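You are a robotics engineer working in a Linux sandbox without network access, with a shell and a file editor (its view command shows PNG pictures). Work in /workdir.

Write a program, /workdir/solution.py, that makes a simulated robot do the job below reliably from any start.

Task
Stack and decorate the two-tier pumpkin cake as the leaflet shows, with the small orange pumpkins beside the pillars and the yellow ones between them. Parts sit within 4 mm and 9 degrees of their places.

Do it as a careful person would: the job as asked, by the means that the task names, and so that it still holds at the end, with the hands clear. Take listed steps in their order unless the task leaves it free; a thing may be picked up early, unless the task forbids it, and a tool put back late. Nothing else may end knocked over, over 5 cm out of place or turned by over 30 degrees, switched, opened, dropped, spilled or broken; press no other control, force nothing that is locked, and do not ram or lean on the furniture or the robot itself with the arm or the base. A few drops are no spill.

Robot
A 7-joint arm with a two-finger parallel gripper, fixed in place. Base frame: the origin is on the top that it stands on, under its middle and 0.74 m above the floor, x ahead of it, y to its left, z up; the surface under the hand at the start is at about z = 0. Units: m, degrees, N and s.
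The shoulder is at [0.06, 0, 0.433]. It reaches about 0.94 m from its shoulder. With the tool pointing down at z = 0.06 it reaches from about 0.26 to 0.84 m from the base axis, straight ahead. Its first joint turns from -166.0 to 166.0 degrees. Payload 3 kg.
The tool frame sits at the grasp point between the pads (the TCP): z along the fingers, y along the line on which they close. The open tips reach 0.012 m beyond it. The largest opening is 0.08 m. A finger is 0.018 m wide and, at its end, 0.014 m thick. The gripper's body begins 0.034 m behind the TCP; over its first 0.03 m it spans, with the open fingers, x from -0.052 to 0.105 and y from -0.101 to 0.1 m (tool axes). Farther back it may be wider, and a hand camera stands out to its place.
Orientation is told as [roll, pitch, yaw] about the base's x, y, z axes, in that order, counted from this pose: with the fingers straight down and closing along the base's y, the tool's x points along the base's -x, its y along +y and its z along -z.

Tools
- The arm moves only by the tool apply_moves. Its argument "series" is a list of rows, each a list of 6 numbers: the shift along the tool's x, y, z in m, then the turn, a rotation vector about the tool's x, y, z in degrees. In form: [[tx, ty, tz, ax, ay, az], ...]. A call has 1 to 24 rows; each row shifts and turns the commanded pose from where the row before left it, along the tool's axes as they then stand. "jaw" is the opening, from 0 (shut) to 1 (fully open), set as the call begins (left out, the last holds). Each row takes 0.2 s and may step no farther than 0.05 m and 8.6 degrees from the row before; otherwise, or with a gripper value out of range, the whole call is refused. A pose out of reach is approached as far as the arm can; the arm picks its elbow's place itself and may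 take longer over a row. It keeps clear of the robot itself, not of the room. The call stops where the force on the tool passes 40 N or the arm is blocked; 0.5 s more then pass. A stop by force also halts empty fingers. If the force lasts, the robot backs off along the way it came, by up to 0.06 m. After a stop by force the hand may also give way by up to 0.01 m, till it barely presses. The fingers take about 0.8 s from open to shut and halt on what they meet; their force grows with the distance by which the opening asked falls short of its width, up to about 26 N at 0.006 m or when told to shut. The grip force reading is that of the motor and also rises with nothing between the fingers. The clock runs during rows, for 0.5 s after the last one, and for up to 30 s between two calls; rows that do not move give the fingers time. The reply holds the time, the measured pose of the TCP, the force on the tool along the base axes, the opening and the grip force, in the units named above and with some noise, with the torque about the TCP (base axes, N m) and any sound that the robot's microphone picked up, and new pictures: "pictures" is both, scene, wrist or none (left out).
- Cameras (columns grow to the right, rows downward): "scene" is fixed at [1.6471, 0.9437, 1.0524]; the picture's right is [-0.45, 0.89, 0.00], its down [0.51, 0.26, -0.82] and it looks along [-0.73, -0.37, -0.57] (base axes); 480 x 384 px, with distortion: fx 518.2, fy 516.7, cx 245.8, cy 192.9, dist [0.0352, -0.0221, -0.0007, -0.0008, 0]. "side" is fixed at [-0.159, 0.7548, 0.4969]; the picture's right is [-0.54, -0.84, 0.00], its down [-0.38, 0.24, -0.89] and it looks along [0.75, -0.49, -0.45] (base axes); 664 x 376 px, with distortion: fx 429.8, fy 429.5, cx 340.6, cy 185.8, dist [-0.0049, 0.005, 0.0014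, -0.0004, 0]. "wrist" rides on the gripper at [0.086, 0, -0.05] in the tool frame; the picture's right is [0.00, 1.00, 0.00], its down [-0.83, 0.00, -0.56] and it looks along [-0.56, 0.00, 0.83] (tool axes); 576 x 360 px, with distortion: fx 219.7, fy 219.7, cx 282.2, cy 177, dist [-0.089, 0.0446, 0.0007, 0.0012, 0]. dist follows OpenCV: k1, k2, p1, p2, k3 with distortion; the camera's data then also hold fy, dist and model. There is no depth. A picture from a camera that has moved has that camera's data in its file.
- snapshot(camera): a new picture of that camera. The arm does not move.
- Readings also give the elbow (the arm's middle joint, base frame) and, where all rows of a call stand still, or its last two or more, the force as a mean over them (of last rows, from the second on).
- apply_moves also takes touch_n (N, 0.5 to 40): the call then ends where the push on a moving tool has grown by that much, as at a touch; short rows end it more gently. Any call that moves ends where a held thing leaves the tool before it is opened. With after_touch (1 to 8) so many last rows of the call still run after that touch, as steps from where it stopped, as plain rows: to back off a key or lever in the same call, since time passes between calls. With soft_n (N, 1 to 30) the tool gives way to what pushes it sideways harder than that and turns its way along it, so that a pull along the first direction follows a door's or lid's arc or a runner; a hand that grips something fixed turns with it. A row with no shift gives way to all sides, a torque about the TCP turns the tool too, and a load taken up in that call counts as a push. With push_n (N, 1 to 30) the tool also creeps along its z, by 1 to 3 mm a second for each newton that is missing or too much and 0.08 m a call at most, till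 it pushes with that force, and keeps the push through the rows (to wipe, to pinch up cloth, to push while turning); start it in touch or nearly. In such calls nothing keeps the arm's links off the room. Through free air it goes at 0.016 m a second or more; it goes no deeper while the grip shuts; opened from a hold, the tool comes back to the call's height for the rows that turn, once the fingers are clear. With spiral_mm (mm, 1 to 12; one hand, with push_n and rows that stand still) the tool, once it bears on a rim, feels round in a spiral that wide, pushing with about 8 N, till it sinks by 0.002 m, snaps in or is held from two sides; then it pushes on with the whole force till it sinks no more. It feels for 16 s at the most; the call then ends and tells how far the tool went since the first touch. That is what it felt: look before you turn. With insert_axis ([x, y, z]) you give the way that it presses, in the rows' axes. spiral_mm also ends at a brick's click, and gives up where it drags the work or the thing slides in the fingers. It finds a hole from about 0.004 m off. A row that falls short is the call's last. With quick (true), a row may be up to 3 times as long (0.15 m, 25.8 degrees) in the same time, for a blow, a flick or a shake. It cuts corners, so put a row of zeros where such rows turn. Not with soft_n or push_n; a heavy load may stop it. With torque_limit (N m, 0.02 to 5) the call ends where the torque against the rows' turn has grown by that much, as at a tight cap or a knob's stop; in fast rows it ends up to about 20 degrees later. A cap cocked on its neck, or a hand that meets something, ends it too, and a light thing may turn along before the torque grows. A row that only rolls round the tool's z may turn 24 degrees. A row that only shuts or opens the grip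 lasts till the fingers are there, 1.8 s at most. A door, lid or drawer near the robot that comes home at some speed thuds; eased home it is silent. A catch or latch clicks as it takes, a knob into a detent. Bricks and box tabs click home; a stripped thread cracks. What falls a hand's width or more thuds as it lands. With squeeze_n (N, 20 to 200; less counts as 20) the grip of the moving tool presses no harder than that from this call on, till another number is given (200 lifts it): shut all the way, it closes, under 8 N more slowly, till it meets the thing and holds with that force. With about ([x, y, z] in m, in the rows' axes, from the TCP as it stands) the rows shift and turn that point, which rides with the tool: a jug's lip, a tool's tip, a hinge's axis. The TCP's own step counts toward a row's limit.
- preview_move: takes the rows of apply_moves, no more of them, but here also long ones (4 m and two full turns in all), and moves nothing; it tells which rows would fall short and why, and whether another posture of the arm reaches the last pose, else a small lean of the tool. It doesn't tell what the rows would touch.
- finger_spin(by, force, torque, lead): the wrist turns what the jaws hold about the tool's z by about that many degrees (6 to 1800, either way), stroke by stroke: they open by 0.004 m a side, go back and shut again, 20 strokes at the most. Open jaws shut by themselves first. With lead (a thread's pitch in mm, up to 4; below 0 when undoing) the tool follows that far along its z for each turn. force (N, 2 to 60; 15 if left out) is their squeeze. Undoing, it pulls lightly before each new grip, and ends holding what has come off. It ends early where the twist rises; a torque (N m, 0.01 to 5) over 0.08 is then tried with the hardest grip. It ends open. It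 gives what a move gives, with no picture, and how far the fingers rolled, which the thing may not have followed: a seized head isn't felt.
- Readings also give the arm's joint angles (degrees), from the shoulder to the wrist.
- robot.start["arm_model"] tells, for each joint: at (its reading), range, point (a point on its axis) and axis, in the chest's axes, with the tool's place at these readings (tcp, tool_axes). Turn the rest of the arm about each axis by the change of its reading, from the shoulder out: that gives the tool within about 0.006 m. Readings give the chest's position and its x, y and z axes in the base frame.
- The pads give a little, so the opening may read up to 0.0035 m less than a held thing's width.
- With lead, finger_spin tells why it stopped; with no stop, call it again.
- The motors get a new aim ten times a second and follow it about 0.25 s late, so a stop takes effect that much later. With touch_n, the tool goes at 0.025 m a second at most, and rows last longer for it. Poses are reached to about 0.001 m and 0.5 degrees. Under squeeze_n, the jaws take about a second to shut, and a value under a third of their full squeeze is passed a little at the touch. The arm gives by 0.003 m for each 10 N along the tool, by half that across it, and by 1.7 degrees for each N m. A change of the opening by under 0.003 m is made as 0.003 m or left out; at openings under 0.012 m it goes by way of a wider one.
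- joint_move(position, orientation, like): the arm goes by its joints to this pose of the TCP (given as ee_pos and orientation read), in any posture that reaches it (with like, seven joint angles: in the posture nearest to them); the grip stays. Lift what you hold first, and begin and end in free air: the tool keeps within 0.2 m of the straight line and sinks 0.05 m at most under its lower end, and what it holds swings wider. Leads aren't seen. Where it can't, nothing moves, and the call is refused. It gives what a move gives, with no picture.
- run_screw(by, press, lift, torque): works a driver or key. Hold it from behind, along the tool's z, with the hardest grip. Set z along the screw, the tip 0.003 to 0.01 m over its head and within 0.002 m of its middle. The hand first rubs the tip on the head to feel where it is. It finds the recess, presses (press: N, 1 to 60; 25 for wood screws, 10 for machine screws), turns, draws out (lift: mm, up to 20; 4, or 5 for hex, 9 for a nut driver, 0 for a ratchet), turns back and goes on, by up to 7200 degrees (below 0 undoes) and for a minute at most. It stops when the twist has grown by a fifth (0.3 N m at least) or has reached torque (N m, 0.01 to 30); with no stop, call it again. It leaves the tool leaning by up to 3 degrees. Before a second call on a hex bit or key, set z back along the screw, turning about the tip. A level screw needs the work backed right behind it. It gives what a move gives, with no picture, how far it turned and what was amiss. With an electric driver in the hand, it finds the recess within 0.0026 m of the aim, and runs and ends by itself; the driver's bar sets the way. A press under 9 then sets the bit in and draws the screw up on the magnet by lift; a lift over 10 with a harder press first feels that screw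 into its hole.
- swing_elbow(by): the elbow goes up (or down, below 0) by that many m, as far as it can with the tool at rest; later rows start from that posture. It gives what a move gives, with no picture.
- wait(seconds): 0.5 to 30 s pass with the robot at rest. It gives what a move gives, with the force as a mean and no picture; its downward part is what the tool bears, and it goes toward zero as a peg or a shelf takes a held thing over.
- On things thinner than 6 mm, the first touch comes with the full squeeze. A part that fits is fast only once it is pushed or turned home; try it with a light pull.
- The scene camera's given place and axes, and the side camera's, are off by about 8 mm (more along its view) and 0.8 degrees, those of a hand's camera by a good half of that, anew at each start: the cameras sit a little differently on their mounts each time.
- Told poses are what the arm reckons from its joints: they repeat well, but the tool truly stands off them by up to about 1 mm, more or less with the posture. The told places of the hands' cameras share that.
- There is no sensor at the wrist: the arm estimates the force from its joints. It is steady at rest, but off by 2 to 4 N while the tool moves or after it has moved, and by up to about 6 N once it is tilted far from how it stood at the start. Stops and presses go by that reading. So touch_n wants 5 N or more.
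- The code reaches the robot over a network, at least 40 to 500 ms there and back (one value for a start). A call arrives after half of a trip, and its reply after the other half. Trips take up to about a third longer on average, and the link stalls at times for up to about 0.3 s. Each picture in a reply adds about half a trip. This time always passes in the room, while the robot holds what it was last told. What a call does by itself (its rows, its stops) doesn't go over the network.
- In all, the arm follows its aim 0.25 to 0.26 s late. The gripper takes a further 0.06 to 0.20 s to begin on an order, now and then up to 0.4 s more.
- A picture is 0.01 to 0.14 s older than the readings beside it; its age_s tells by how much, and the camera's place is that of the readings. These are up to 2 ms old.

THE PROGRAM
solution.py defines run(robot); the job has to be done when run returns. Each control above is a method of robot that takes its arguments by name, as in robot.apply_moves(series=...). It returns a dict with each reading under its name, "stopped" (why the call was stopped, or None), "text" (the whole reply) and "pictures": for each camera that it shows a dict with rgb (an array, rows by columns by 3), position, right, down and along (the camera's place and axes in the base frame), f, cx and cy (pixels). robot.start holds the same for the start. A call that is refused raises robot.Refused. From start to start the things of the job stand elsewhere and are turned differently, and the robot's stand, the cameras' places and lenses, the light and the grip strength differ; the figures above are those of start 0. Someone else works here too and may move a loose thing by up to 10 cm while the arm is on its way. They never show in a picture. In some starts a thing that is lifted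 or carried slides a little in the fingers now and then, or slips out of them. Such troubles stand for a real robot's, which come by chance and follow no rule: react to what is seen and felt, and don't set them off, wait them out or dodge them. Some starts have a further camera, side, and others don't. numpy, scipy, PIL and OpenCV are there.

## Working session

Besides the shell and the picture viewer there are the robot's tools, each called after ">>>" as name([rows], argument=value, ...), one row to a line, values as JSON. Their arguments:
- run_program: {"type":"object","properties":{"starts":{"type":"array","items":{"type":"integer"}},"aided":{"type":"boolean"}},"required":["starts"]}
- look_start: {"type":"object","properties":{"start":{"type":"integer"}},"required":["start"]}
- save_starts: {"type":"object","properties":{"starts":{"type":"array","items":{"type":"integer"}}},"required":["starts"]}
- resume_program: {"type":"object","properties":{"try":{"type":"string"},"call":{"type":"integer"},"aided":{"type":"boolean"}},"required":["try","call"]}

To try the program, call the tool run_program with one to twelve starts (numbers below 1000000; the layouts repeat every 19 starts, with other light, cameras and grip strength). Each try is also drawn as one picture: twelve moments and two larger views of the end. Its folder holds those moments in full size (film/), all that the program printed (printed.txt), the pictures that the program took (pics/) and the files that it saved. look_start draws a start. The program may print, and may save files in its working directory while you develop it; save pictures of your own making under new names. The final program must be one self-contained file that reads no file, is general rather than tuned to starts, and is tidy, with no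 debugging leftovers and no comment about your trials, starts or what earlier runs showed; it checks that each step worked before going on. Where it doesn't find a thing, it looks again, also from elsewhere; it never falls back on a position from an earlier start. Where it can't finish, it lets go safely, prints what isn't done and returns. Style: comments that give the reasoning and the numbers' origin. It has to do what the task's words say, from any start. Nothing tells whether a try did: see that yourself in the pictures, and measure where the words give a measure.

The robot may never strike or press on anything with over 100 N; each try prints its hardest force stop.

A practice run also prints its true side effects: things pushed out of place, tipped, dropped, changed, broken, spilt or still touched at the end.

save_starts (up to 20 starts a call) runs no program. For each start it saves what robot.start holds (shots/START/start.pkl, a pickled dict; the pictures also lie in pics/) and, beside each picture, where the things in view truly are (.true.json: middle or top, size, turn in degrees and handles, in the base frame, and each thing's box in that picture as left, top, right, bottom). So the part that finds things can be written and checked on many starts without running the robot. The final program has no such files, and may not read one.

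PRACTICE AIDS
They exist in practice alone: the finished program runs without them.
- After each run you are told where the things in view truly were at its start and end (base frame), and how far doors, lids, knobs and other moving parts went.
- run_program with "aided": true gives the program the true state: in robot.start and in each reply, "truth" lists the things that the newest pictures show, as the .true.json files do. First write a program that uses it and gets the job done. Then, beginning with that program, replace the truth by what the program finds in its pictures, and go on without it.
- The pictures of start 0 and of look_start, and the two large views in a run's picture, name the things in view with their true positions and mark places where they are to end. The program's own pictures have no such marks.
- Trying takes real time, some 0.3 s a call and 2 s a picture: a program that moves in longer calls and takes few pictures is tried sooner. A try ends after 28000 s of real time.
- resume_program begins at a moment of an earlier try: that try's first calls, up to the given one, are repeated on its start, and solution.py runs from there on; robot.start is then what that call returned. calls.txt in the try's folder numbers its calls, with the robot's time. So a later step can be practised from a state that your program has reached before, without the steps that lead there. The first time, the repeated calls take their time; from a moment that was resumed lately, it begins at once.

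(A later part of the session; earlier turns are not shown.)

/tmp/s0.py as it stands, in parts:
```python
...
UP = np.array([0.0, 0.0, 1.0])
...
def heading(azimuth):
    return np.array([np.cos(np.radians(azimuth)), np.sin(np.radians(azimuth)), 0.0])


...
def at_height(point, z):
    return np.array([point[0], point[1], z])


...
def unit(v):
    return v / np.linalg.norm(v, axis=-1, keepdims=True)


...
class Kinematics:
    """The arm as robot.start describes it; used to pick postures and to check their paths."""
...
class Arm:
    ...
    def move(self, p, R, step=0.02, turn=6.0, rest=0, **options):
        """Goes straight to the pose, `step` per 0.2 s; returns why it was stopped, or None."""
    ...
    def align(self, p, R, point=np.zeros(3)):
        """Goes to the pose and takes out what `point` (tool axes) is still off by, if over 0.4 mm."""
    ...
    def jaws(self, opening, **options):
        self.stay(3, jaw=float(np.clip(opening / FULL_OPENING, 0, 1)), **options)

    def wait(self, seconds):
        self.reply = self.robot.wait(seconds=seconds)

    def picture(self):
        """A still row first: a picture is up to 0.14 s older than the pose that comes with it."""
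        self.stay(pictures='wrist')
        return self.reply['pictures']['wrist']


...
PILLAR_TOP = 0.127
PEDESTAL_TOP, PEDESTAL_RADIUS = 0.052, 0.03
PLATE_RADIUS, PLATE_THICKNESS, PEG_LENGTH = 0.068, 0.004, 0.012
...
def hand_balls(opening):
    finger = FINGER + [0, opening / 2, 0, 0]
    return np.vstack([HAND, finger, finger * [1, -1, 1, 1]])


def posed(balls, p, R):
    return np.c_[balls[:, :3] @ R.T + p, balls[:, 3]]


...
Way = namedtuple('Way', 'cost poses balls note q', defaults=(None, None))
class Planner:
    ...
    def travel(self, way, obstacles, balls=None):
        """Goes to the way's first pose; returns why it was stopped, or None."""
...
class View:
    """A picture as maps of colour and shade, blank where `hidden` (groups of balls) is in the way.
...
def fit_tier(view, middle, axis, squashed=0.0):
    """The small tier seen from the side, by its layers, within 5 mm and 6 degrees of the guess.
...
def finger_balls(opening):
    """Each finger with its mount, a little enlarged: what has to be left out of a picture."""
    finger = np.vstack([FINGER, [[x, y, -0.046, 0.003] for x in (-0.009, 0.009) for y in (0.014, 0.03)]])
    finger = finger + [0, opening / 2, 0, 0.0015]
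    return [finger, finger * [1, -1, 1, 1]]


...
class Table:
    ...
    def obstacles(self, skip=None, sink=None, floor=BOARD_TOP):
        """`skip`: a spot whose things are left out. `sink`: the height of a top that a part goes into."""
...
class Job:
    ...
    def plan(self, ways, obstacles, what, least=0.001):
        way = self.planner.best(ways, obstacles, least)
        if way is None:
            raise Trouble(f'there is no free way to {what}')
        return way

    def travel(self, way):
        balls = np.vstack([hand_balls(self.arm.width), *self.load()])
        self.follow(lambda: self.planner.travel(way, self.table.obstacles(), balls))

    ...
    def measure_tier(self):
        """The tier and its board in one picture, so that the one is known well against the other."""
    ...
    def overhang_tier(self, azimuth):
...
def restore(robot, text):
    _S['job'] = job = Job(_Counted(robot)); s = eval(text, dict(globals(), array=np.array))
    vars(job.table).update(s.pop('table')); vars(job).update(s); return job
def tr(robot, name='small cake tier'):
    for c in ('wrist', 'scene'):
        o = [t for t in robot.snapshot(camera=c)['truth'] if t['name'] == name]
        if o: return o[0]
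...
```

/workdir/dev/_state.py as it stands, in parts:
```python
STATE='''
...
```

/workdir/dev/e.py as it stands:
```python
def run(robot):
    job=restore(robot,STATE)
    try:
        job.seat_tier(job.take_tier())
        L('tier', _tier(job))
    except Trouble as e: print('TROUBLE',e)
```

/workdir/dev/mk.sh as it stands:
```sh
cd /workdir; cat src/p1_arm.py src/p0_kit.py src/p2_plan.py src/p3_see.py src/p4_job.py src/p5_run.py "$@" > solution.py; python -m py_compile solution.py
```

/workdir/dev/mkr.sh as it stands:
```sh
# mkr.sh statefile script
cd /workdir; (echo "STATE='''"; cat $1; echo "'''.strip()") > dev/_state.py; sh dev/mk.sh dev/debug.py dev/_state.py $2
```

```bash
cd /workdir; cat > dev/pin.py <<'EOF'
_sideways=sideways
def sideways(az,pitch): return _sideways(az,pitch)@np.diag([-1.,-1,1])
_seeds=Kinematics.seeds
Kinematics.seeds=lambda s,p,R: [q+[0,0,0,0,0,0,180*(abs(R[2,1])>0.7)] for q in _seeds(s,p,R)]
def rim_pose(ped, C, az, tilt, w, bite, pitch=None, up=0.0):
    e,n=heading(az),heading(az+90); P=at_height(ped-PEDESTAL_RADIUS*e,PEDESTAL_TOP); c,s=(C-P)@e,(C-P)@n
    g=s*(c+0.058)/c; L=c+np.sqrt(PLATE_RADIUS**2-(g-s)**2); a=np.radians(tilt)
    rim=P+g*n+L*np.cos(a)*e+(L*np.sin(a)+up)*UP
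    R=sideways(az,tilt if pitch is None else pitch)
    return rim+R@[0,-w/2,bite-0.012],R
def reporter(job,base):
    arm=job.arm
    def rep(tag):
        pic=arm.picture(); t=[t for t in arm.reply['truth'] if t['name']=='small cake tier'][0]
        e=unit(at_height(-arm.R[:,2],0)); n=np.cross(UP,e)
        a=np.radians(t['tilt']); ax=np.cos(a)*UP-np.sin(a)*e; c=c0=t['centre']-0.021*ax
        f=fit_tier(View(pic,job.mount,[posed(b,arm.p,arm.R) for b in finger_balls(arm.width)]),c,ax)
        if f: c,ax=f[:2]
        b=lambda c: 12-((arm.R.T@(c+PLATE_RADIUS*unit(e-(e@ax)*ax)-arm.p))[2]*1e3)
        print(tag,'' if f else 'nofit','o %.1f %.1f z %.0f tilt %.1f/%d roll %.1f p %.1f bite %.1f/%.1f'%((c-base)@e*1e3,(c-base)@n*1e3,c[2]*1e3,np.degrees(np.arcsin(-ax@e)),t['tilt'],np.degrees(np.arcsin(ax@n)),np.degrees(np.arcsin(-arm.R[2,2])),b(c),b(c0)),'Fz %.0f w %.1f/%.0f'%(arm.force[2],arm.width*1e3,arm.squeeze),'S' if arm.reply['stopped'] else '',flush=True)
        return c
    return rep
EOF
cp dev/pin.py dev/e.py; cat >> dev/e.py <<'EOF'
OVERHANG=0.022
def run(robot):
    job=restore(robot,STATE); arm,table=job.arm,job.table
    arm.jaws(0.08,squeeze_n=200); job.measure_tier(); job.overhang_tier(table.board.yaw+60)
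    O=table.board.middle; C=table.tier; az=table.board.yaw+49; rep=reporter(job,O); p=17
    S=lambda tilt,w,b,up=0: rim_pose(O,C,az,tilt,w,b,p,up)
    job.travel(job.plan([Way(0,[S(0,.08,-0.008,0.1)],[hand_balls(.08)])],table.obstacles(),'x'))
    arm.align(*S(0,.08,-0.008,-0.002)); c=rep('pre'); O=O+at_height(c-C,0); C=at_height(c,0)
    arm.move(*S(0,.08,0.017,-0.002),step=0.004); rep('in')
    for t in (4,8,12,16): arm.move(*S(t,.08,0.017),step=0.003)
    rep('tip')
    for w in (0.066,0.056,0.046,0.036,0.026,0.018,0.010):
        arm.move(*S(16.5,w,0.017),step=0.003); arm.jaws(w); rep('w')
    arm.move(*S(17,0.005,0.017),step=0.003); arm.jaws(0); rep('shut')
    P=arm.aim[0]; arm.move(P+0.015*UP,arm.aim[1],step=0.004); rep('up'); arm.move(P+0.04*UP,sideways(az,5),step=0.004,turn=2); arm.wait(10); rep('wait')
EOF
sh dev/mkr.sh runs/092_start0/state237_take_tier.txt dev/e.py
```

```text
(no output)
```

>>> resume_program(try="092_start0", call=237, aided=true)

```text
start 0: the program ran to its end; ended at 466 s after 54 calls; force stops 0; side effects: cake upper broken; picture: runs/139_start0/film.png
truly, at the start (base frame, m): cake pillar middle [0.684, 0.355, 0.07], turned -177.0 degrees; cake pillar middle [0.749, 0.358, 0.07], turned -177.0 degrees; cake pillar middle [0.814, 0.362, 0.07], turned -177.0 degrees; small sugar pumpkin middle [0.262, 0.37, 0.036], turned -178.0 degrees; small sugar pumpkin middle [0.198, 0.368, 0.036], turned -178.0 degrees; small sugar pumpkin middle [0.2, 0.303, 0.036], turned -178.0 degrees; small sugar pumpkin middle [0.265, 0.305, 0.036], turned -178.0 degrees; small sugar pumpkin middle [0.133, 0.365, 0.036], turned -178.0 degrees; small sugar pumpkin middle [0.135, 0.3, 0.036], turned -178.0 degrees;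 small cake tier middle [0.757, 0.209, 0.073], turned -177.0 degrees; large sugar pumpkin middle [0.244, 0.21, 0.041], turned -178.0 degrees; cinnamon stick middle [0.159, 0.206, 0.032], turned -178.0 degrees; cake leaflet middle [0.465, -0.025, 0.133], turned 180.0 degrees; large cake tier middle [0.465, 0.255, 0.039], turned -180.0 degrees
truly, at the end (base frame, m): cake pillar middle [0.503, 0.277, 0.07], turned -83.0 degrees; cake pillar middle [0.426, 0.277, 0.07], turned -109.0 degrees; cake pillar middle [0.464, 0.21, 0.07], turned -102.0 degrees; small sugar pumpkin middle [0.535, 0.296, 0.08], turned 112.0 degrees; small sugar pumpkin middle [0.465, 0.336, 0.08], turned -168.0 degrees; small sugar pumpkin middle [0.465, 0.174, 0.08], turned -12.0 degrees; small sugar pumpkin middle [0.394, 0.214, 0.08], turned 123.0 degrees; small sugar pumpkin middle [0.396, 0.296, 0.08], turned -133.0 degrees; small sugar pumpkin middle [0.535, 0.214, 0.08], turned 117.0 degrees; small cake tier middle [0.747, 0.212, 0.092], turned -164.0 degrees; large sugar pumpkin middle [0.244, 0.21, 0.041], turned -178.0 degrees; cinnamon stick middle [0.159, 0.206, 0.032], turned -178.0 degrees; tier board middle [0.756, 0.243, 0.026], turned -177.0 degrees; large cake tier middle [0.465, 0.255, 0.039], turned -180.0 degrees; cake leaflet middle [0.465, -0.025, 0.133], turned 180.0 degrees
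pre  o 21.6 4.6 z 53 tilt -0.2/0 roll 0.3 p 16.9 bite -6.9/-8.0 Fz -1 w 79.9/0 
in  o 21.7 4.4 z 53 tilt -0.5/0 roll 0.6 p 17.9 bite 14.8/13.5 Fz 1 w 79.9/0 
tip  o 13.9 3.7 z 65 tilt 15.9/16 roll 0.5 p 16.9 bite 12.1/11.7 Fz -3 w 79.9/0 
w  o 13.2 4.1 z 65 tilt 16.3/16 roll 0.3 p 16.9 bite 11.5/10.4 Fz -2 w 66.2/0 
w  o 12.4 3.9 z 65 tilt 16.1/16 roll 0.6 p 16.9 bite 10.7/9.8 Fz -2 w 56.5/1 
w  o 10.8 3.8 z 64 tilt 16.3/16 roll 0.3 p 16.9 bite 9.2/8.9 Fz -1 w 46.4/0 
w  o 11.3 4.0 z 65 tilt 16.8/17 roll 0.2 p 16.9 bite 9.3/8.1 Fz -1 w 35.6/0 
w  o 8.4 3.4 z 64 tilt 16.6/17 roll 0.3 p 16.9 bite 6.7/7.1 Fz -2 w 25.9/0 
w  o 7.7 3.6 z 64 tilt 16.6/16 roll 0.4 p 16.9 bite 5.9/6.0 Fz -0 w 18.0/0 
w  o 7.5 3.8 z 63 tilt 16.4/16 roll 0.3 p 16.9 bite 5.8/5.3 Fz -0 w 10.1/0 
shut nofit o 6.8 4.3 z 63 tilt 17.0/17 roll 0.0 p 17.0 bite 4.6/4.6 Fz 1 w 1.8/26 
up nofit o 11.6 4.1 z 68 tilt 27.0/27 roll -0.0 p 17.1 bite 4.8/4.8 Fz -5 w 1.8/26 
wait nofit o 25.7 3.8 z 78 tilt 49.0/49 roll 0.0 p 5.0 bite 3.5/3.5 Fz -4 w 2.9/26
```

```bash
cd /workdir; cat runs/139_start0/log.txt; sed -n '3,26p' runs/139_start0/all.txt | cut -c1-110; cat runs/117_start2/calls.txt | tail -n 3; ls runs/117_start2 | head -30 | tr '\n' ' '
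```

```text
  382 c3 measure_tier [-0.1 -0.1  0. ] 93.2 ([0.757, 0.209, 0.073], -177.0, 0)
  401 c14 measure_tier [-20.    9.4   0. ] 93.2 ([0.738, 0.218, 0.073], -175.0, 0)
3 apply 1  381.8 [0.7762, 0.2438, 0.239] [0.2, 13.0, 0.4] [-0.5, 0.4, 1.4] 0.0799 0.0 
4 apply 3 jaw 0.0160 383.9 [0.7761, 0.2439, 0.239] [0.2, 13.0, -0.1] [-0.1, 0.3, 1.4] 0.0158 0.0 
5 joint 0  385.9 [0.8141, 0.1787, 0.1581] [0.1, -11.9, -27.2] [0.5, 0.2, 1.1] 0.0158 0.1 
6 apply 9  388.4 [0.8142, 0.1794, 0.1081] [0.1, -11.8, -27.1] [0.7, 0.3, 0.9] 0.0158 0.2 
7 apply 1  389.3 [0.8135, 0.1791, 0.1078] [0.1, -11.8, -27.1] [1.5, 0.1, 0.9] 0.0158 0.0 
8 apply 1  390.2 [0.8144, 0.1794, 0.1076] [0.1, -11.8, -27.1] [1.1, 0.1, 0.3] 0.0158 0.0 
9 apply 16  394.1 [0.7863, 0.1939, 0.1073] [0.1, -11.8, -27.1] [2.5, -0.5, 0.7] 0.0158 0.1 
10 apply 1  394.9 [0.7939, 0.1904, 0.1074] [0.1, -11.8, -27.1] [-1.0, -1.4, 1.2] 0.0158 0.0 
11 apply 3  396.2 [0.8142, 0.1793, 0.1578] [0.1, -11.8, -27.1] [-0.1, -0.2, -1.0] 0.0158 0.0 
12 apply 3 jaw 0.0800 398.3 [0.8143, 0.1793, 0.1576] [0.1, -11.8, -27.1] [-0.1, -0.5, -1.0] 0.0799 0.1 
13 joint 0  400.4 [0.7774, 0.2439, 0.2393] [-0.1, 13.1, -0.1] [1.1, -0.7, 0.5] 0.0799 0.1 
14 apply 1  401.2 [0.7767, 0.2433, 0.2393] [-0.1, 13.0, -0.1] [0.8, -0.3, 0.8] 0.0799 0.2 
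15 joint 0  404.6 [0.6741, 0.2601, 0.1962] [-73.1, 0.0, 52.4] [0.6, -5.4, -2.5] 0.0799 0.1 
16 apply 17  408.8 [0.6751, 0.2596, 0.0942] [-73.1, 0.0, 52.3] [0.8, -5.5, -0.4] 0.0799 0.0 
17 apply 1  409.6 [0.6745, 0.2605, 0.0943] [-73.1, 0.0, 52.3] [0.4, -5.4, -1.0] 0.0799 0.0 
18 apply 1  410.5 [0.6746, 0.2603, 0.0942] [-73.1, 0.0, 52.3] [0.4, -5.4, -1.0] 0.0799 0.1 
19 apply 7  412.8 [0.6911, 0.2474, 0.0869] [-72.1, 0.1, 52.7] [-5.7, -2.4, 1.2] 0.0799 0.1 
20 apply 1  413.7 [0.6912, 0.2474, 0.0868] [-72.1, 0.2, 52.7] [-5.2, -1.9, 1.2] 0.0799 0.0 
21 apply 4  415.4 [0.6937, 0.2453, 0.0971] [-73.1, 0.0, 52.3] [0.9, -4.7, -3.6] 0.0799 0.0 
22 apply 3  416.6 [0.6943, 0.2445, 0.106] [-73.1, 0.0, 52.3] [1.1, -5.0, -3.4] 0.0799 0.2 
23 apply 3  418.1 [0.6955, 0.2435, 0.1134] [-73.1, 0.0, 52.3] [0.9, -4.7, -2.9] 0.0799 0.1 
24 apply 3  419.3 [0.6975, 0.2426, 0.1216] [-73.1, 0.0, 52.3] [0.4, -5.5, -3.0] 0.0799 0.1 
25 apply 1  420.2 [0.6975, 0.2426, 0.1215] [-73.1, 0.0, 52.3] [0.4, -5.5, -2.6] 0.0799 0.1 
26 apply 2  421.5 [0.6957, 0.2433, 0.116] [-73.1, 0.0, 52.3] [0.7, -5.5, -2.0] 0.0799 0.0 
365 588.8 s apply_moves
366 589.6 s apply_moves
367 590.5 s apply_moves
all.txt calls.txt film film.png log.txt pics printed.txt s000_rep.pkl s001_rep.pkl s002_rep.pkl s003_rep.pkl s004_rep.pkl s005_rep.pkl s006_rep.pkl s007_rep.pkl s008_rep.pkl s009_rep.pkl s010_rep.pkl s011_rep.pkl s012_rep.pkl s013_rep.pkl s014_rep.pkl s015_rep.pkl s016_rep.pkl s017_rep.pkl s018_rep.pkl s019_rep.pkl solution.py 
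```

View /workdir/runs/139_start0/film.png

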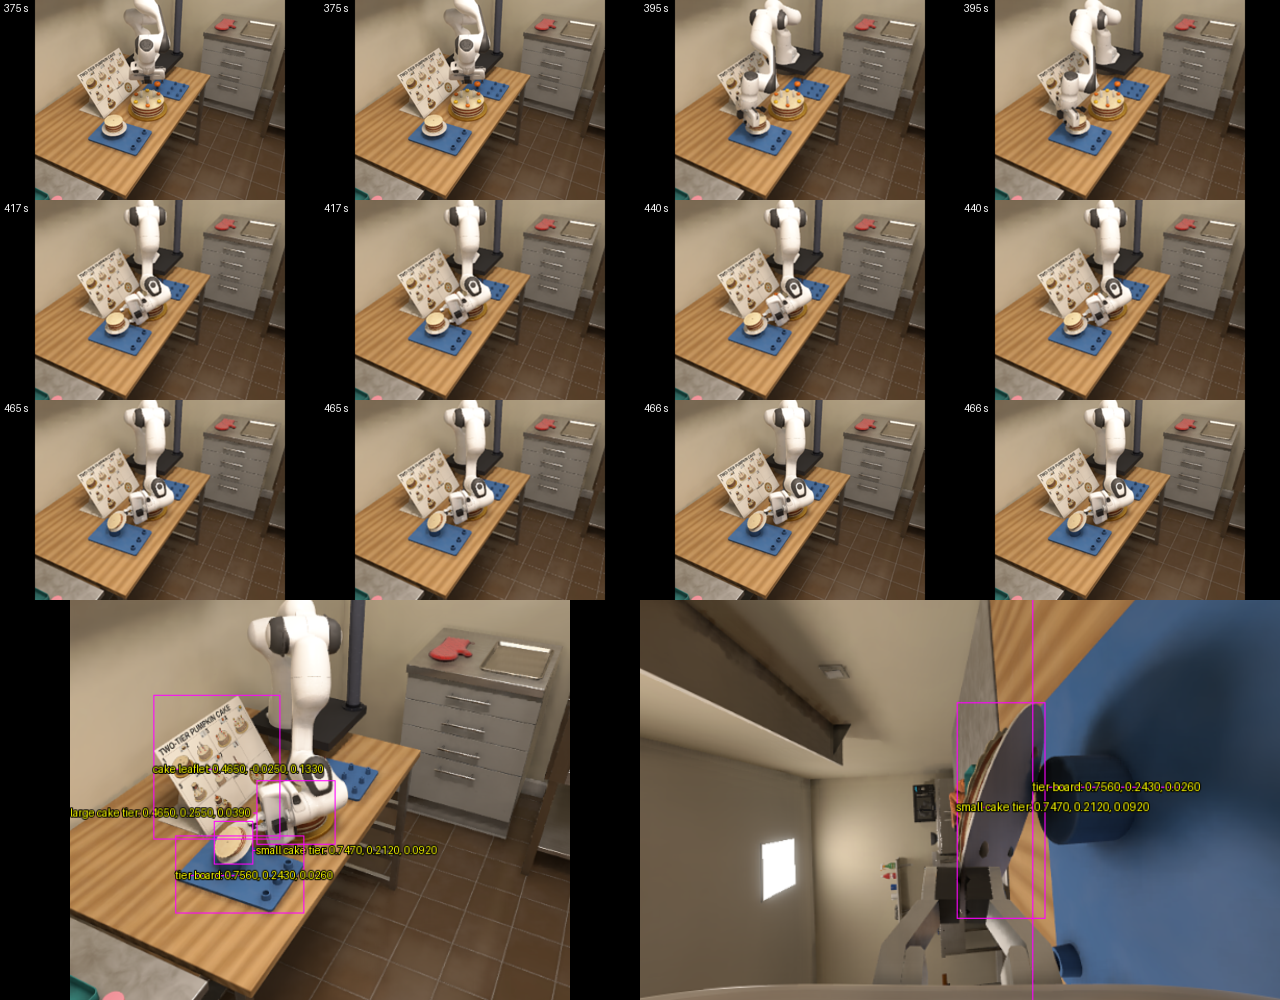

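```bash
cd /workdir; cat > dev/e.py <<'EOF'
def run(robot):
    job=restore(robot,STATE); arm,table=job.arm,job.table; c=at_height(table.cake.middle,PILLAR_TOP)
    az=90; e=heading(az); R=sideways(az,6)
    def P(b,w,up=0): return c+0.068*e+up*UP+R@[0,w/2,b-0.012],R
    arm.jaws(0.016,squeeze_n=200)
    way=job.plan([Way(0,[P(-0.02,0.016,0.06)],[hand_balls(0.016)])],table.obstacles(),'x'); job.travel(way)
    arm.move(*P(-0.01,0.016,-0.005)); arm.align(*P(0.014,0.016,-0.005)); arm.jaws(0.0); print(arm.width,arm.squeeze,tr(robot))
    arm.move(*P(0.014,0.004,0.008),step=0.003); arm.wait(5); print(arm.width,arm.squeeze,tr(robot))
    arm.move(*P(0.014,0.004,0.001),step=0.002); arm.jaws(0.016); arm.move(*P(0.014,0.016,-0.005)); arm.move(*P(-0.03,0.016,-0.005)); print(tr(robot))
EOF
sh dev/mkr.sh runs/092_start2/state285_add_part.txt dev/e.py
```

```text
(no output)
```

>>> resume_program(try="092_start2", call=285, aided=true)

```text
start 2: the program ran to its end; ended at 475 s after 14 calls; force stops 0; side effects: cake upper broken; picture: runs/140_start2/film.png
truly, at the start (base frame, m): cake pillar middle [0.682, 0.393, 0.07], turned 175.0 degrees; cake pillar middle [0.747, 0.386, 0.07], turned 175.0 degrees; cake pillar middle [0.812, 0.38, 0.07], turned 175.0 degrees; small sugar pumpkin middle [0.234, 0.394, 0.036], turned -177.0 degrees; small sugar pumpkin middle [0.169, 0.39, 0.036], turned -177.0 degrees; small sugar pumpkin middle [0.173, 0.325, 0.036], turned -177.0 degrees; small sugar pumpkin middle [0.238, 0.329, 0.036], turned -177.0 degrees; small sugar pumpkin middle [0.104, 0.386, 0.036], turned -177.0 degrees; small sugar pumpkin middle [0.108, 0.322, 0.036], turned -177.0 degrees; small cake tier middle [0.733, 0.237, 0.073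], turned 175.0 degrees; large sugar pumpkin middle [0.218, 0.233, 0.041], turned -177.0 degrees; cinnamon stick middle [0.134, 0.228, 0.032], turned -177.0 degrees; cake leaflet middle [0.403, -0.033, 0.133], turned 173.0 degrees; large cake tier middle [0.465, 0.255, 0.039], turned -180.0 degrees
truly, at the end (base frame, m): cake pillar middle [0.503, 0.278, 0.07], turned -146.0 degrees; cake pillar middle [0.426, 0.277, 0.07], turned -94.0 degrees; cake pillar middle [0.465, 0.21, 0.07], turned -95.0 degrees; small sugar pumpkin middle [0.535, 0.295, 0.08], turned 108.0 degrees; small sugar pumpkin middle [0.465, 0.335, 0.08], turned -167.0 degrees; small sugar pumpkin middle [0.465, 0.174, 0.08], turned -12.0 degrees; small sugar pumpkin middle [0.394, 0.214, 0.08], turned 154.0 degrees; small sugar pumpkin middle [0.394, 0.295, 0.08], turned -136.0 degrees; small sugar pumpkin middle [0.535, 0.215, 0.08], turned 34.0 degrees; small cake tier middle [0.465, 0.256, 0.147], turned -180.0 degrees; large sugar pumpkin middle [0.218, 0.233, 0.041], turned -177.0 degrees; cinnamon stick middle [0.134, 0.228, 0.032], turned -177.0 degrees; large cake tier middle [0.465, 0.255, 0.039], turned 180.0 degrees; tier board middle [0.736, 0.272, 0.026], turned 175.0 degrees; decoration board middle [0.176, 0.28, 0.017], turned -177.0 degrees; cake leaflet middle [0.403, -0.033, 0.133], turned 173.0 degrees
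0.0027 37.2 {'name': 'small cake tier', 'centre': [0.465, 0.256, 0.148], 'size': [0.136, 0.136, 0.066], 'yaw': 180.0, 'tilt': 1, 'foot_top_z': [0.113, 0.182]}
0.002 37.2 {'name': 'small cake tier', 'centre': [0.465, 0.255, 0.151], 'size': [0.136, 0.136, 0.066], 'yaw': 180.0, 'tilt': 5, 'foot_top_z': [0.112, 0.189]}
{'name': 'small cake tier', 'centre': [0.465, 0.256, 0.147], 'size': [0.136, 0.136, 0.066], 'yaw': -180.0, 'tilt': 0, 'foot_top_z': [0.114, 0.181]}
```

```bash
cd /workdir; sed -i 's/squeeze_n=200/squeeze_n=20/; s/,tr(robot))/)/g' dev/e.py; sh dev/mkr.sh runs/092_start2/state285_add_part.txt dev/e.py
```

```text
(no output)
```

>>> resume_program(try="092_start2", call=285, aided=true)

```text
start 2: the program ran to its end; ended at 477 s after 12 calls; force stops 0; side effects: cake upper broken; picture: runs/141_start2/film.png
truly, at the start (base frame, m): cake pillar middle [0.682, 0.393, 0.07], turned 175.0 degrees; cake pillar middle [0.747, 0.386, 0.07], turned 175.0 degrees; cake pillar middle [0.812, 0.38, 0.07], turned 175.0 degrees; small sugar pumpkin middle [0.234, 0.394, 0.036], turned -177.0 degrees; small sugar pumpkin middle [0.169, 0.39, 0.036], turned -177.0 degrees; small sugar pumpkin middle [0.173, 0.325, 0.036], turned -177.0 degrees; small sugar pumpkin middle [0.238, 0.329, 0.036], turned -177.0 degrees; small sugar pumpkin middle [0.104, 0.386, 0.036], turned -177.0 degrees; small sugar pumpkin middle [0.108, 0.322, 0.036], turned -177.0 degrees; small cake tier middle [0.733, 0.237, 0.073], turned 175.0 degrees; large sugar pumpkin middle [0.218, 0.233, 0.041], turned -177.0 degrees; cinnamon stick middle [0.134, 0.228, 0.032], turned -177.0 degrees; cake leaflet middle [0.403, -0.033, 0.133], turned 173.0 degrees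; large cake tier middle [0.465, 0.255, 0.039], turned -180.0 degrees
truly, at the end (base frame, m): cake pillar middle [0.504, 0.278, 0.07], turned -146.0 degrees; cake pillar middle [0.426, 0.277, 0.07], turned -94.0 degrees; cake pillar middle [0.465, 0.21, 0.07], turned -95.0 degrees; small sugar pumpkin middle [0.535, 0.295, 0.08], turned 108.0 degrees; small sugar pumpkin middle [0.465, 0.335, 0.08], turned -167.0 degrees; small sugar pumpkin middle [0.465, 0.174, 0.08], turned -12.0 degrees; small sugar pumpkin middle [0.394, 0.214, 0.08], turned 154.0 degrees; small sugar pumpkin middle [0.394, 0.296, 0.08], turned -136.0 degrees; small sugar pumpkin middle [0.535, 0.215, 0.08], turned 34.0 degrees; small cake tier middle [0.465, 0.256, 0.147], turned -180.0 degrees; large sugar pumpkin middle [0.218, 0.233, 0.041], turned -177.0 degrees; cinnamon stick middle [0.134, 0.228, 0.032], turned -177.0 degrees; large cake tier middle [0.465, 0.255, 0.039], turned 180.0 degrees; tier board middle [0.736, 0.272, 0.026], turned 175.0 degrees; decoration board middle [0.176, 0.28, 0.017], turned -177.0 degrees; cake leaflet middle [0.403, -0.033, 0.133], turned 173.0 degrees
0.0034 17.7
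0.002 18.0
{'name': 'small cake tier', 'centre': [0.465, 0.256, 0.147], 'size': [0.136, 0.136, 0.066], 'yaw': -180.0, 'tilt': 0, 'foot_top_z': [0.114, 0.181]}
```

```bash
cd /workdir
for d in $(ls -d runs/1[123][0-9]_* | awk -F'[/_]' '$2>=119 && $2<=137'); do echo "== $d"; cut -c1-330 $d/printed.txt | head -n 4; done
```

```text
== runs/119_start11
g  out 10.0 z 52.0 tilt -0.1/0 roll -0.2 yaw -169 pitch 33.9 rel [ 0.1 -1.3 50.1] 79.8/0.0 sq 0.00
g  out 10.0 z 52.3 tilt -0.2/0 roll -0.3 yaw -169 pitch 30.9 rel [-0.5 -9.1 40.9] 79.8/0.0 sq 0.00
g  out 10.0 z 52.2 tilt -0.2/0 roll -0.3 yaw -169 pitch 28.9 rel [ -0.9 -14.7  34.5] 79.8/0.1 sq 0.00
g  out 9.1 z 52.5 tilt -0.1/0 roll -0.4 yaw -169 pitch 27.8 rel [ -0.6 -19.6  31.1] 79.8/0.0 sq 0.00
== runs/120_start11
48.5 over 8.5 1.7 48.4/1.3S 48.6/1.0 48.6/1.5 48.6/1.5 48.2/0.1 48.2/0.1 48.2/0.0 48.2/0.0 48.2/0.0
     out -69.5 z 35.9 tilt 20.6/23 roll -9.4 yaw -175 pitch 14.1 rel [ -2.7 -68.2 120.2] 48.2/0.0 sq 0.06
TROUBLE measure_tier the small tier is not on its pedestal
Traceback (most recent call last):
== runs/121_start11
48.5 over 8.3 1.8 48.2/0.7S 48.4/1.6 48.4/1.5 48.6/1.6
     out -5.9 tilt 22.4 roll 0.3 yaw -171 p 17.9 rel [  0.9 -30.2  46.1] 48.6/1.6 sq 0.13
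48.5 over 7.3 1.9 48.4/2.2S 48.4/1.8 48.4/1.9 48.4/1.7
     out 1.8 tilt 20.9 roll 0.2 yaw -170 p 17.9 rel [  0.3 -29.   38.9] 48.4/1.8 sq 0.13
== runs/122_start2
8 [ 3.1 -1.6  0.5]   out -0.2 tilt -0.2 roll -0.0 yaw 180 p 26.9 rel [ -2.  -10.   46.6] 79.6/0.1 sq 0.00
7 [ 3.4 -2.   4.8]   out -3.2 tilt -0.0 roll -0.2 yaw -180 p 33.0 rel [ -1.9 -11.4  33.7] 79.6/0.0 sq 0.00
6 [0.1 0.  1.7]   out -2.4 tilt 1.3 roll -0.1 yaw -180 p 30.6 rel [ -1.4 -17.1  34.4] 79.6/1.0 sq 0.00
5 [ 3.5  0.2 -0.9]   out -2.5 tilt 5.6 roll -0.3 yaw -180 p 27.8 rel [ -1.3 -22.3  36.8] 79.6/0.5 sq 0.00
== runs/123_start2
(44, 63.5, 20, 200) over 6.7 1.7 45.6/6.0 45.6/5.7 45.6/5.4   out -0.3 tilt 20.6 roll 0.4 yaw 172 p 20.0 rel [ -0.7 -26.7  40.7] 45.6/6.0 sq 0.17
(44, 63.5, 20, 20) over 6.9 3.6 45.2/5.4 45.2/5.5 45.2/5.1   out -2.5 tilt 21.8 roll 0.1 yaw 171 p 19.8 rel [  0.2 -27.7  42.7] 45.2/5.4 sq 0.18
(44, 63.5, 20, 200) over 6.9 1.8 45.6/5.9 45.6/5.0 45.6/5.4   out -0.6 tilt 21.0 roll 0.1 yaw 172 p 20.3 rel [  0.1 -26.8  39.8] 45.6/5.4 sq 0.17
(44, 63.5, 20, 20) over 6.3 3.1 44.9/6.0 44.9/6.8 44.9/6.7   out -1.4 tilt 20.8 roll 0.3 yaw 171 p 20.1 rel [ -0.7 -27.   41.3] 44.9/6.4 sq 0.18
== runs/124_start11
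(43.5, 62.5, 21, 200) over 9.0 1.8 43.2/7.1S 43.2/7.1 43.2/6.9   out 2.9 tilt 21.4 roll -0.0 yaw -171 p 21.2 rel [ -0.3 -27.2  37.8] 43.2/7.3 sq 0.21
    43.6/8.0 43.6/8.2 43.6/8.1 43.6/8.0  out -1.6 tilt 14.5 roll 0.2 yaw -170 p 14.2 rel [ -0.1 -27.2  37.7] 43.6/8.1 sq 0.21
(43.5, 62.5, 21, 200) over 7.8 1.7 43.8/0.8S 43.6/2.6S 43.6/2.8   out 0.1 tilt 21.4 roll 0.6 yaw -171 p 20.9 rel [  0.1 -27.7  40.4] 43.6/2.2 sq 0.21
    44.0/4.0 44.0/4.4 44.2/4.2 44.2/4.4  out 0.3 tilt 28.2 roll -0.1 yaw -173 p 14.0 rel [ -0.3 -35.6  38.5] 44.2/4.5 sq 0.24
== runs/125_start11
plain 1.1:80.0/0.1 1.2:80.0/0.0
[0, 0.002, 0, 0, 0, 0] 1.7:8.4/0.0 1.1:8.4/0.0 1.7:80.0/0.0 1.2:80.0/0.1
[0, 0.004, 0, 0, 0, 0] 1.6:8.6/0.0 1.2:8.6/0.0 1.6:79.6/0.0 1.1:79.6/0.1
[0, 0.006, 0, 0, 0, 0] 1.8:7.6/0.0 1.2:7.6/0.0 1.7:79.6/0.1 1.2:79.6/0.0
== runs/126_start11
1row 1.7:44.4/4.9S1 46.4/2.4 46.4/2.6 46.4/2.8
clock: 584.5
ee_pos: [0.486, 0.242, 0.1868]
orientation: [70.2, -0.1, 59.7]
== runs/127_start11
80 45 3.3:45.6/6.6 45.6/6.9 45.6/7.1 4.1:45.6/6.3 1.2:45.6/6.9
80 45 3.4:45.6/6.1 45.6/6.9 45.6/6.1 4.0:45.6/6.7 1.2:45.6/5.9
60 45 2.4:45.6/5.4 45.6/6.8 45.6/6.4 4.0:45.6/6.5 1.2:45.6/6.2
60 45 2.5:45.0/0.9S1 45.4/2.5 45.4/2.3 4.0:45.4/2.0 1.2:45.4/1.5
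== runs/128_start11
20 1.7:58.0/0.0 1.4:45.6/6.6 1.5:45.6/6.2 1.5:45.6/6.5
20 1.7:61.6/0.4 1.4:45.8/6.4 1.5:45.8/6.5 1.4:45.8/6.2
20 1.7:59.6/0.1 1.5:45.2/6.8 1.4:45.2/6.6 1.5:45.2/7.3
20 1.6:58.0/0.1 1.5:45.2/7.1 1.4:45.2/6.8 1.4:45.2/6.6
== runs/129_start11
(45, 60, 19.5) over 8.5 60.4/0.1 44.8/5.3   tilt 19.2 roll -0.3 yaw -171 [ -0.3 -26.8  39.3] 44.8/5.2 
    45.0/6.5 45.0/6.8 45.0/6.4  tilt 14.5 roll 0.2 yaw -170 [  0.3 -27.4  39.1] 45.0/6.0 
(45, 60, 19.5) over 8.8 60.2/0.0 45.0/5.5   tilt 19.3 roll -0.0 yaw -169 [  0.4 -26.9  42.2] 45.0/4.8 
    45.2/5.9 45.2/6.0 45.2/6.2  tilt 14.3 roll -0.0 yaw -168 [  0.8 -27.5  41.7] 45.2/6.7 
== runs/130_start11
200 17 1.4:17.0/0.1 1.1:17.0/0.0 1.2:17.0/0.0
200 16.5 1.5:17.0/0.1 1.2:17.0/0.0 1.2:17.0/0.0
200 16 1.5:16.0/0.0 1.2:16.0/0.1 1.1:16.0/0.0
200 15.5 1.3:16.0/0.1 1.2:16.0/0.1 1.1:16.0/0.0
== runs/131_start11
(45, 60, 19.5) over 8.6 60.4/0.7 45.2/4.2   tilt 19.0 roll 0.5 yaw -170 [ -0.5 -27.1  38.6] 45.2/5.4 
(45, 60, 19.5) over 9.1 60.6/0.3 45.4/1.7   tilt 19.2 roll 1.0 yaw -169 [ -0.2 -26.8  42.2] 45.2/1.8 
(45, 60, 19.5) over 6.2 60.4/0.6 45.2/1.2   tilt 19.0 roll 0.8 yaw -169 [  1.2 -26.8  44.6] 45.2/1.4 
== runs/132_start11
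43.0:0.0 43.2:-0.2 43.4:-0.4 43.6:0.4 43.8:0.2 44.0:-0.0 44.2:-0.2 44.4:-0.4 44.6:0.4 44.8:0.2 45.0:-0.0 45.2:-0.2 45.4:-0.4 45.6:0.4
43.6 1.9:43.8/0.0S1 1.3:43.6/1.1S1 1.1:44.0/3.3
39.6 1.9:36.4/28.8S1 1.6:39.2/3.1 1.1:39.2/2.8
35.6 1.9:34.8/9.5S1 1.1:34.8/9.3 1.2:34.8/9.2
== runs/133_start2
1.3:12.6/0.1 1.3:12.6/0.1 1.4:12.6/0.0 1.3:13.3/0.0 1.4:12.9/0.0 1.3:12.6/0.1 1.4:13.3/0.0 1.3:12.6/0.0
80 44 1.2:45.9/6.7 0.9:45.6/6.7 | 78 44 1.3:45.6/6.7 0.8:45.6/6.6
76 44 1.2:45.6/6.4 0.9:45.6/6.6 | 74 44 1.2:45.6/6.4 0.9:45.6/6.2
72 44 1.1:45.6/6.6 0.8:45.2/6.6 | 70 44 1.2:45.6/7.1 0.9:45.2/6.5
== runs/134_start0
44,200 46.1/5.0 45.0/4.9 d38 | 44,200 40.0/1.1S 44.6/2.3 d44 | 
40,200 41.4/5.5 41.8/6.1 d39 | 40,200 42.1/5.9 41.8/6.8 d42 | 40,200 41.8/6.4 41.4/6.6 d45 | 
40,200 42.1/6.2 40.3/1.5S d41 | 
== runs/135_start12
44,200 45.6/5.2 45.2/5.5 d38 | 44,200 45.2/5.6 45.2/4.8 d42 | 
44,200 45.6/5.8 45.2/5.0 d38 | 44,200 45.6/5.3 45.2/4.9 d42 | 
44,200 45.2/5.6 45.2/5.0 d39 | 44,200 45.6/5.4 45.2/5.0 d42 | 
== runs/136_start0
['stopped', 'text', 'every row is in reach', 'truth', 'pictures'] every row is in reach
2.0:45.0/5.3 3.0:45.0/5.4 3.9:45.0/5.0 4.9:45.0/5.3 5.9:45.0/5.9 6.9:45.0/4.5 7.9:45.0/4.8 8.9:45.0/5.6 9.8:45.0/5.4
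11.0:45.0/4.9 12.2:45.0/5.3 13.4:45.0/5.6 14.6:45.0/5.0 15.7:45.0/5.4 16.9:45.0/5.4 18.1:45.0/5.6 19.3:45.0/5.1 20.5:45.0/5.0 21.6:45.0/5.2 22.8:45.0/4.9 24.0:45.0/5.2 25.2:45.0/5.5 26.4:45.0/5.3
27.3:45.0/4.9 28.2:45.0/5.3 29.0:45.0/5.1 29.9:45.0/4.8 30.8:45.0/5.7 31.7:45.0/4.8 32.5:45.0/4.8 33.4:45.0/5.2 34.3:45.0/5.2 35.2:45.0/5.9 36.1:45.0/5.5 37.0:45.0/5.5 37.9:45.0/5.0 38.8:45.0/5.5
== runs/137_start11
free 1.4:62.0/0.0 1.4:62.0/0.1 1.4:62.0/0.1 1.6:62.0/0.0 1.3:62.0/0.0 1.6:62.0/0.1
62 1.4:62.2/0.4 1.4:62.0/0.6 1.3:62.0/0.7 1.4:62.0/0.4 1.5:62.0/0.9 1.3:62.0/0.5
56 1.3:56.0/1.0 1.6:56.2/0.9 1.4:56.2/0.8 1.6:56.0/0.3 1.6:56.0/0.4 1.3:56.0/0.7
53 1.4:51.6/2.2S1 1.7:51.6/2.4 1.5:51.8/1.8 1.6:53.2/0.7 1.6:51.8/2.4S1 1.6:53.2/1.1
```

```bash
cd /workdir; for d in 079_start9 080_start0 081_start11 137_start11; do echo "== $d"; cut -c1-420 runs/$d/printed.txt | head -n 8; tac runs/$d/solution.py | sed '/^def run(robot):/q' | tac | cut -c1-260 | tail -n 7; done
```

```text
== 079_start9
0.0152 5.8:15.7/0>1 1.4:15.5/3>2 5.7:15.7/1>0 1.2:15.5/1>1 5.6:15.7/1>0 1.2:15.7/0>0 1.0:15.7/0>0 1.2:15.7/0>0 1.2:15.7/0>0 1.0:15.7/0>0
0.0145 1.6:15.4/18>19 1.6:15.4/19>19 1.7:15.4/19>19 1.4:15.4/19>18 1.4:15.4/19>19 1.2:15.4/18>18 1.4:15.4/19>18 1.1:15.4/19>19 1.2:15.4/19>19 1.2:15.4/19>19
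0.013 1.6:15.3/18>19 1.6:15.3/19>19 1.6:15.3/20>19 1.6:15.3/20>20 1.8:15.3/20>19 1.4:15.3/19>20 1.4:15.3/20>20 1.2:15.3/20>20 1.3:15.3/20>20 1.0:15.1/20>21
        out=[]
        for o in (0.08,0.072,0.066,0.06,0.054,0.048,0.042,0.036,0.03,0.024):
            r=robot.apply_moves(series=[[0]*6]*2,jaw=o/0.08); t=r['clock']; s=-s
            r=robot.apply_moves(series=[[0,0,0.0002*s,0,0,0]],jaw=w/0.08); out.append(f"{r['clock']-t:.1f}:{r['grip_width']*1e3:.1f}/{r['grip_force']:.0f}")
            r=robot.apply_moves(series=[[0]*6]); out[-1]+=f">{r['grip_force']:.0f}"
        print(w,' '.join(out))
    arm.jaws(0.03)
== 080_start0
cake pillar 1.0:15.1/0>1 1.3:15.1/0>0 1.1:15.1/0>0 | 1.4:14.8/26>26 1.5:14.8/26>26 1.5:14.8/23>23 | 1.3:14.8/18>18 1.5:14.8/19>18 1.1:14.8/19>18 | 1.4:14.8/19>18 1.3:14.8/19>18 1.2:14.8/18>18 |
large sugar pumpkin 1.2:44.3/4>4 1.8:43.9/5>6 1.1:44.3/3>4 | 1.2:43.9/5>4 1.1:43.9/5>5 1.1:43.9/5>5 | 1.1:43.9/8>8 1.1:43.9/8>8 1.2:43.9/7>7 | 1.1:43.6/12>12 1.1:43.6/13>13 1.1:43.6/10>10 |
          for row in ([0]*6,[0,0,0,0,0,0.001],[0,0,0.0002,0,0,0]):
            r=robot.apply_moves(series=[[0]*6]*2,jaw=kind.opening/0.08); t=r['clock']; s=-s
            r=robot.apply_moves(series=[(np.array(row)*s).tolist()],jaw=(w0-d)/0.08); out.append(f"{r['clock']-t:.1f}:{r['grip_width']*1e3:.1f}/{r['grip_force']:.0f}")
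            r=robot.apply_moves(series=[[0]*6]); out[-1]+=f">{r['grip_force']:.0f}"
          out.append('|')
        print(name,' '.join(out))
        arm.jaws(kind.opening); arm.move(*way.poses[0])
== 081_start11
full 0.0428 44.3
        out=[]
        for k in range(5):
            r=robot.apply_moves(series=[[0]*6],jaw=0.056/0.08); t=r['clock']
            r=robot.apply_moves(series=[[0]*6],jaw=(w0-d)/0.08); out.append(f"{r['clock']-t:.1f}:{(r['grip_width']-w0+d)*1e3:.1f}/{r['grip_force']:.0f}")
            r=robot.apply_moves(series=[[0]*6]*3); out[-1]+=f">{r['grip_force']:.0f}"
        print(f'{(w0-d)*1e3:.2f}',' '.join(out),file=f)
    arm.jaws(kind.opening); arm.move(*way.poses[0])
== 137_start11
free 1.4:62.0/0.0 1.4:62.0/0.1 1.4:62.0/0.1 1.6:62.0/0.0 1.3:62.0/0.0 1.6:62.0/0.1
62 1.4:62.2/0.4 1.4:62.0/0.6 1.3:62.0/0.7 1.4:62.0/0.4 1.5:62.0/0.9 1.3:62.0/0.5
56 1.3:56.0/1.0 1.6:56.2/0.9 1.4:56.2/0.8 1.6:56.0/0.3 1.6:56.0/0.4 1.3:56.0/0.7
53 1.4:51.6/2.2S1 1.7:51.6/2.4 1.5:51.8/1.8 1.6:53.2/0.7 1.6:51.8/2.4S1 1.6:53.2/1.1
51 1.5:49.2/4.2S1 1.6:49.4/3.1S1 1.7:50.4/3.1S1 1.6:50.0/2.8S1 1.6:50.6/2.2S1 1.5:49.8/2.6S1
50 1.7:50.2/1.4 1.4:48.0/3.7S1 1.5:48.6/3.6S1 1.5:48.8/2.7S1 1.4:48.8/2.0S1 1.4:48.2/2.4S1
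    o=[]
    for i in range(6): opened(); o.append(call([Z],jaw=J(62)))
    print('free',*o); enter()
    for w in (62,56,53,51,50):
        o=[]
        for i in range(6): opened(); o.append(call([Z],jaw=J(w))); 
        print(w,*o)
```

```bash
cd /workdir; ls; ls dev src; wc -l src/*.py; ls runs | tail -5
```

```text
__pycache__
dev
pics
runs
shots
solution.py
src
src_sandwich
start0
dev:
_state.py
a.png
all_scene.png
all_side.png
all_wrist.png
b.png
ba.py
base.py
body.py
c.png
data.py
debug.py
e.py
e0.py
e1.py
e2.py
e3.py
ed.py
flat.py
job_truth.py
lay.py
lib.py
lib0.py
mk.sh
mkr.sh
mont.py
mounts.pkl
offl.py
ov.py
p4_pinch.py
pin.py
plan0.py
pr.sh
reach.py
rect.py
ser.py
show.py
sq.py
t.py
t2.py
t3.py
t4.py
tier_t.py
w.py

src:
p0_kit.py
p1_arm.py
p2_plan.py
p3_see.py
p4_job.py
p5_run.py
   51 src/p0_kit.py
  191 src/p1_arm.py
  175 src/p2_plan.py
  430 src/p3_see.py
  236 src/p4_job.py
  457 src/p5_run.py
 1540 total
137_start11
138_start0
139_start0
140_start2
141_start2
```

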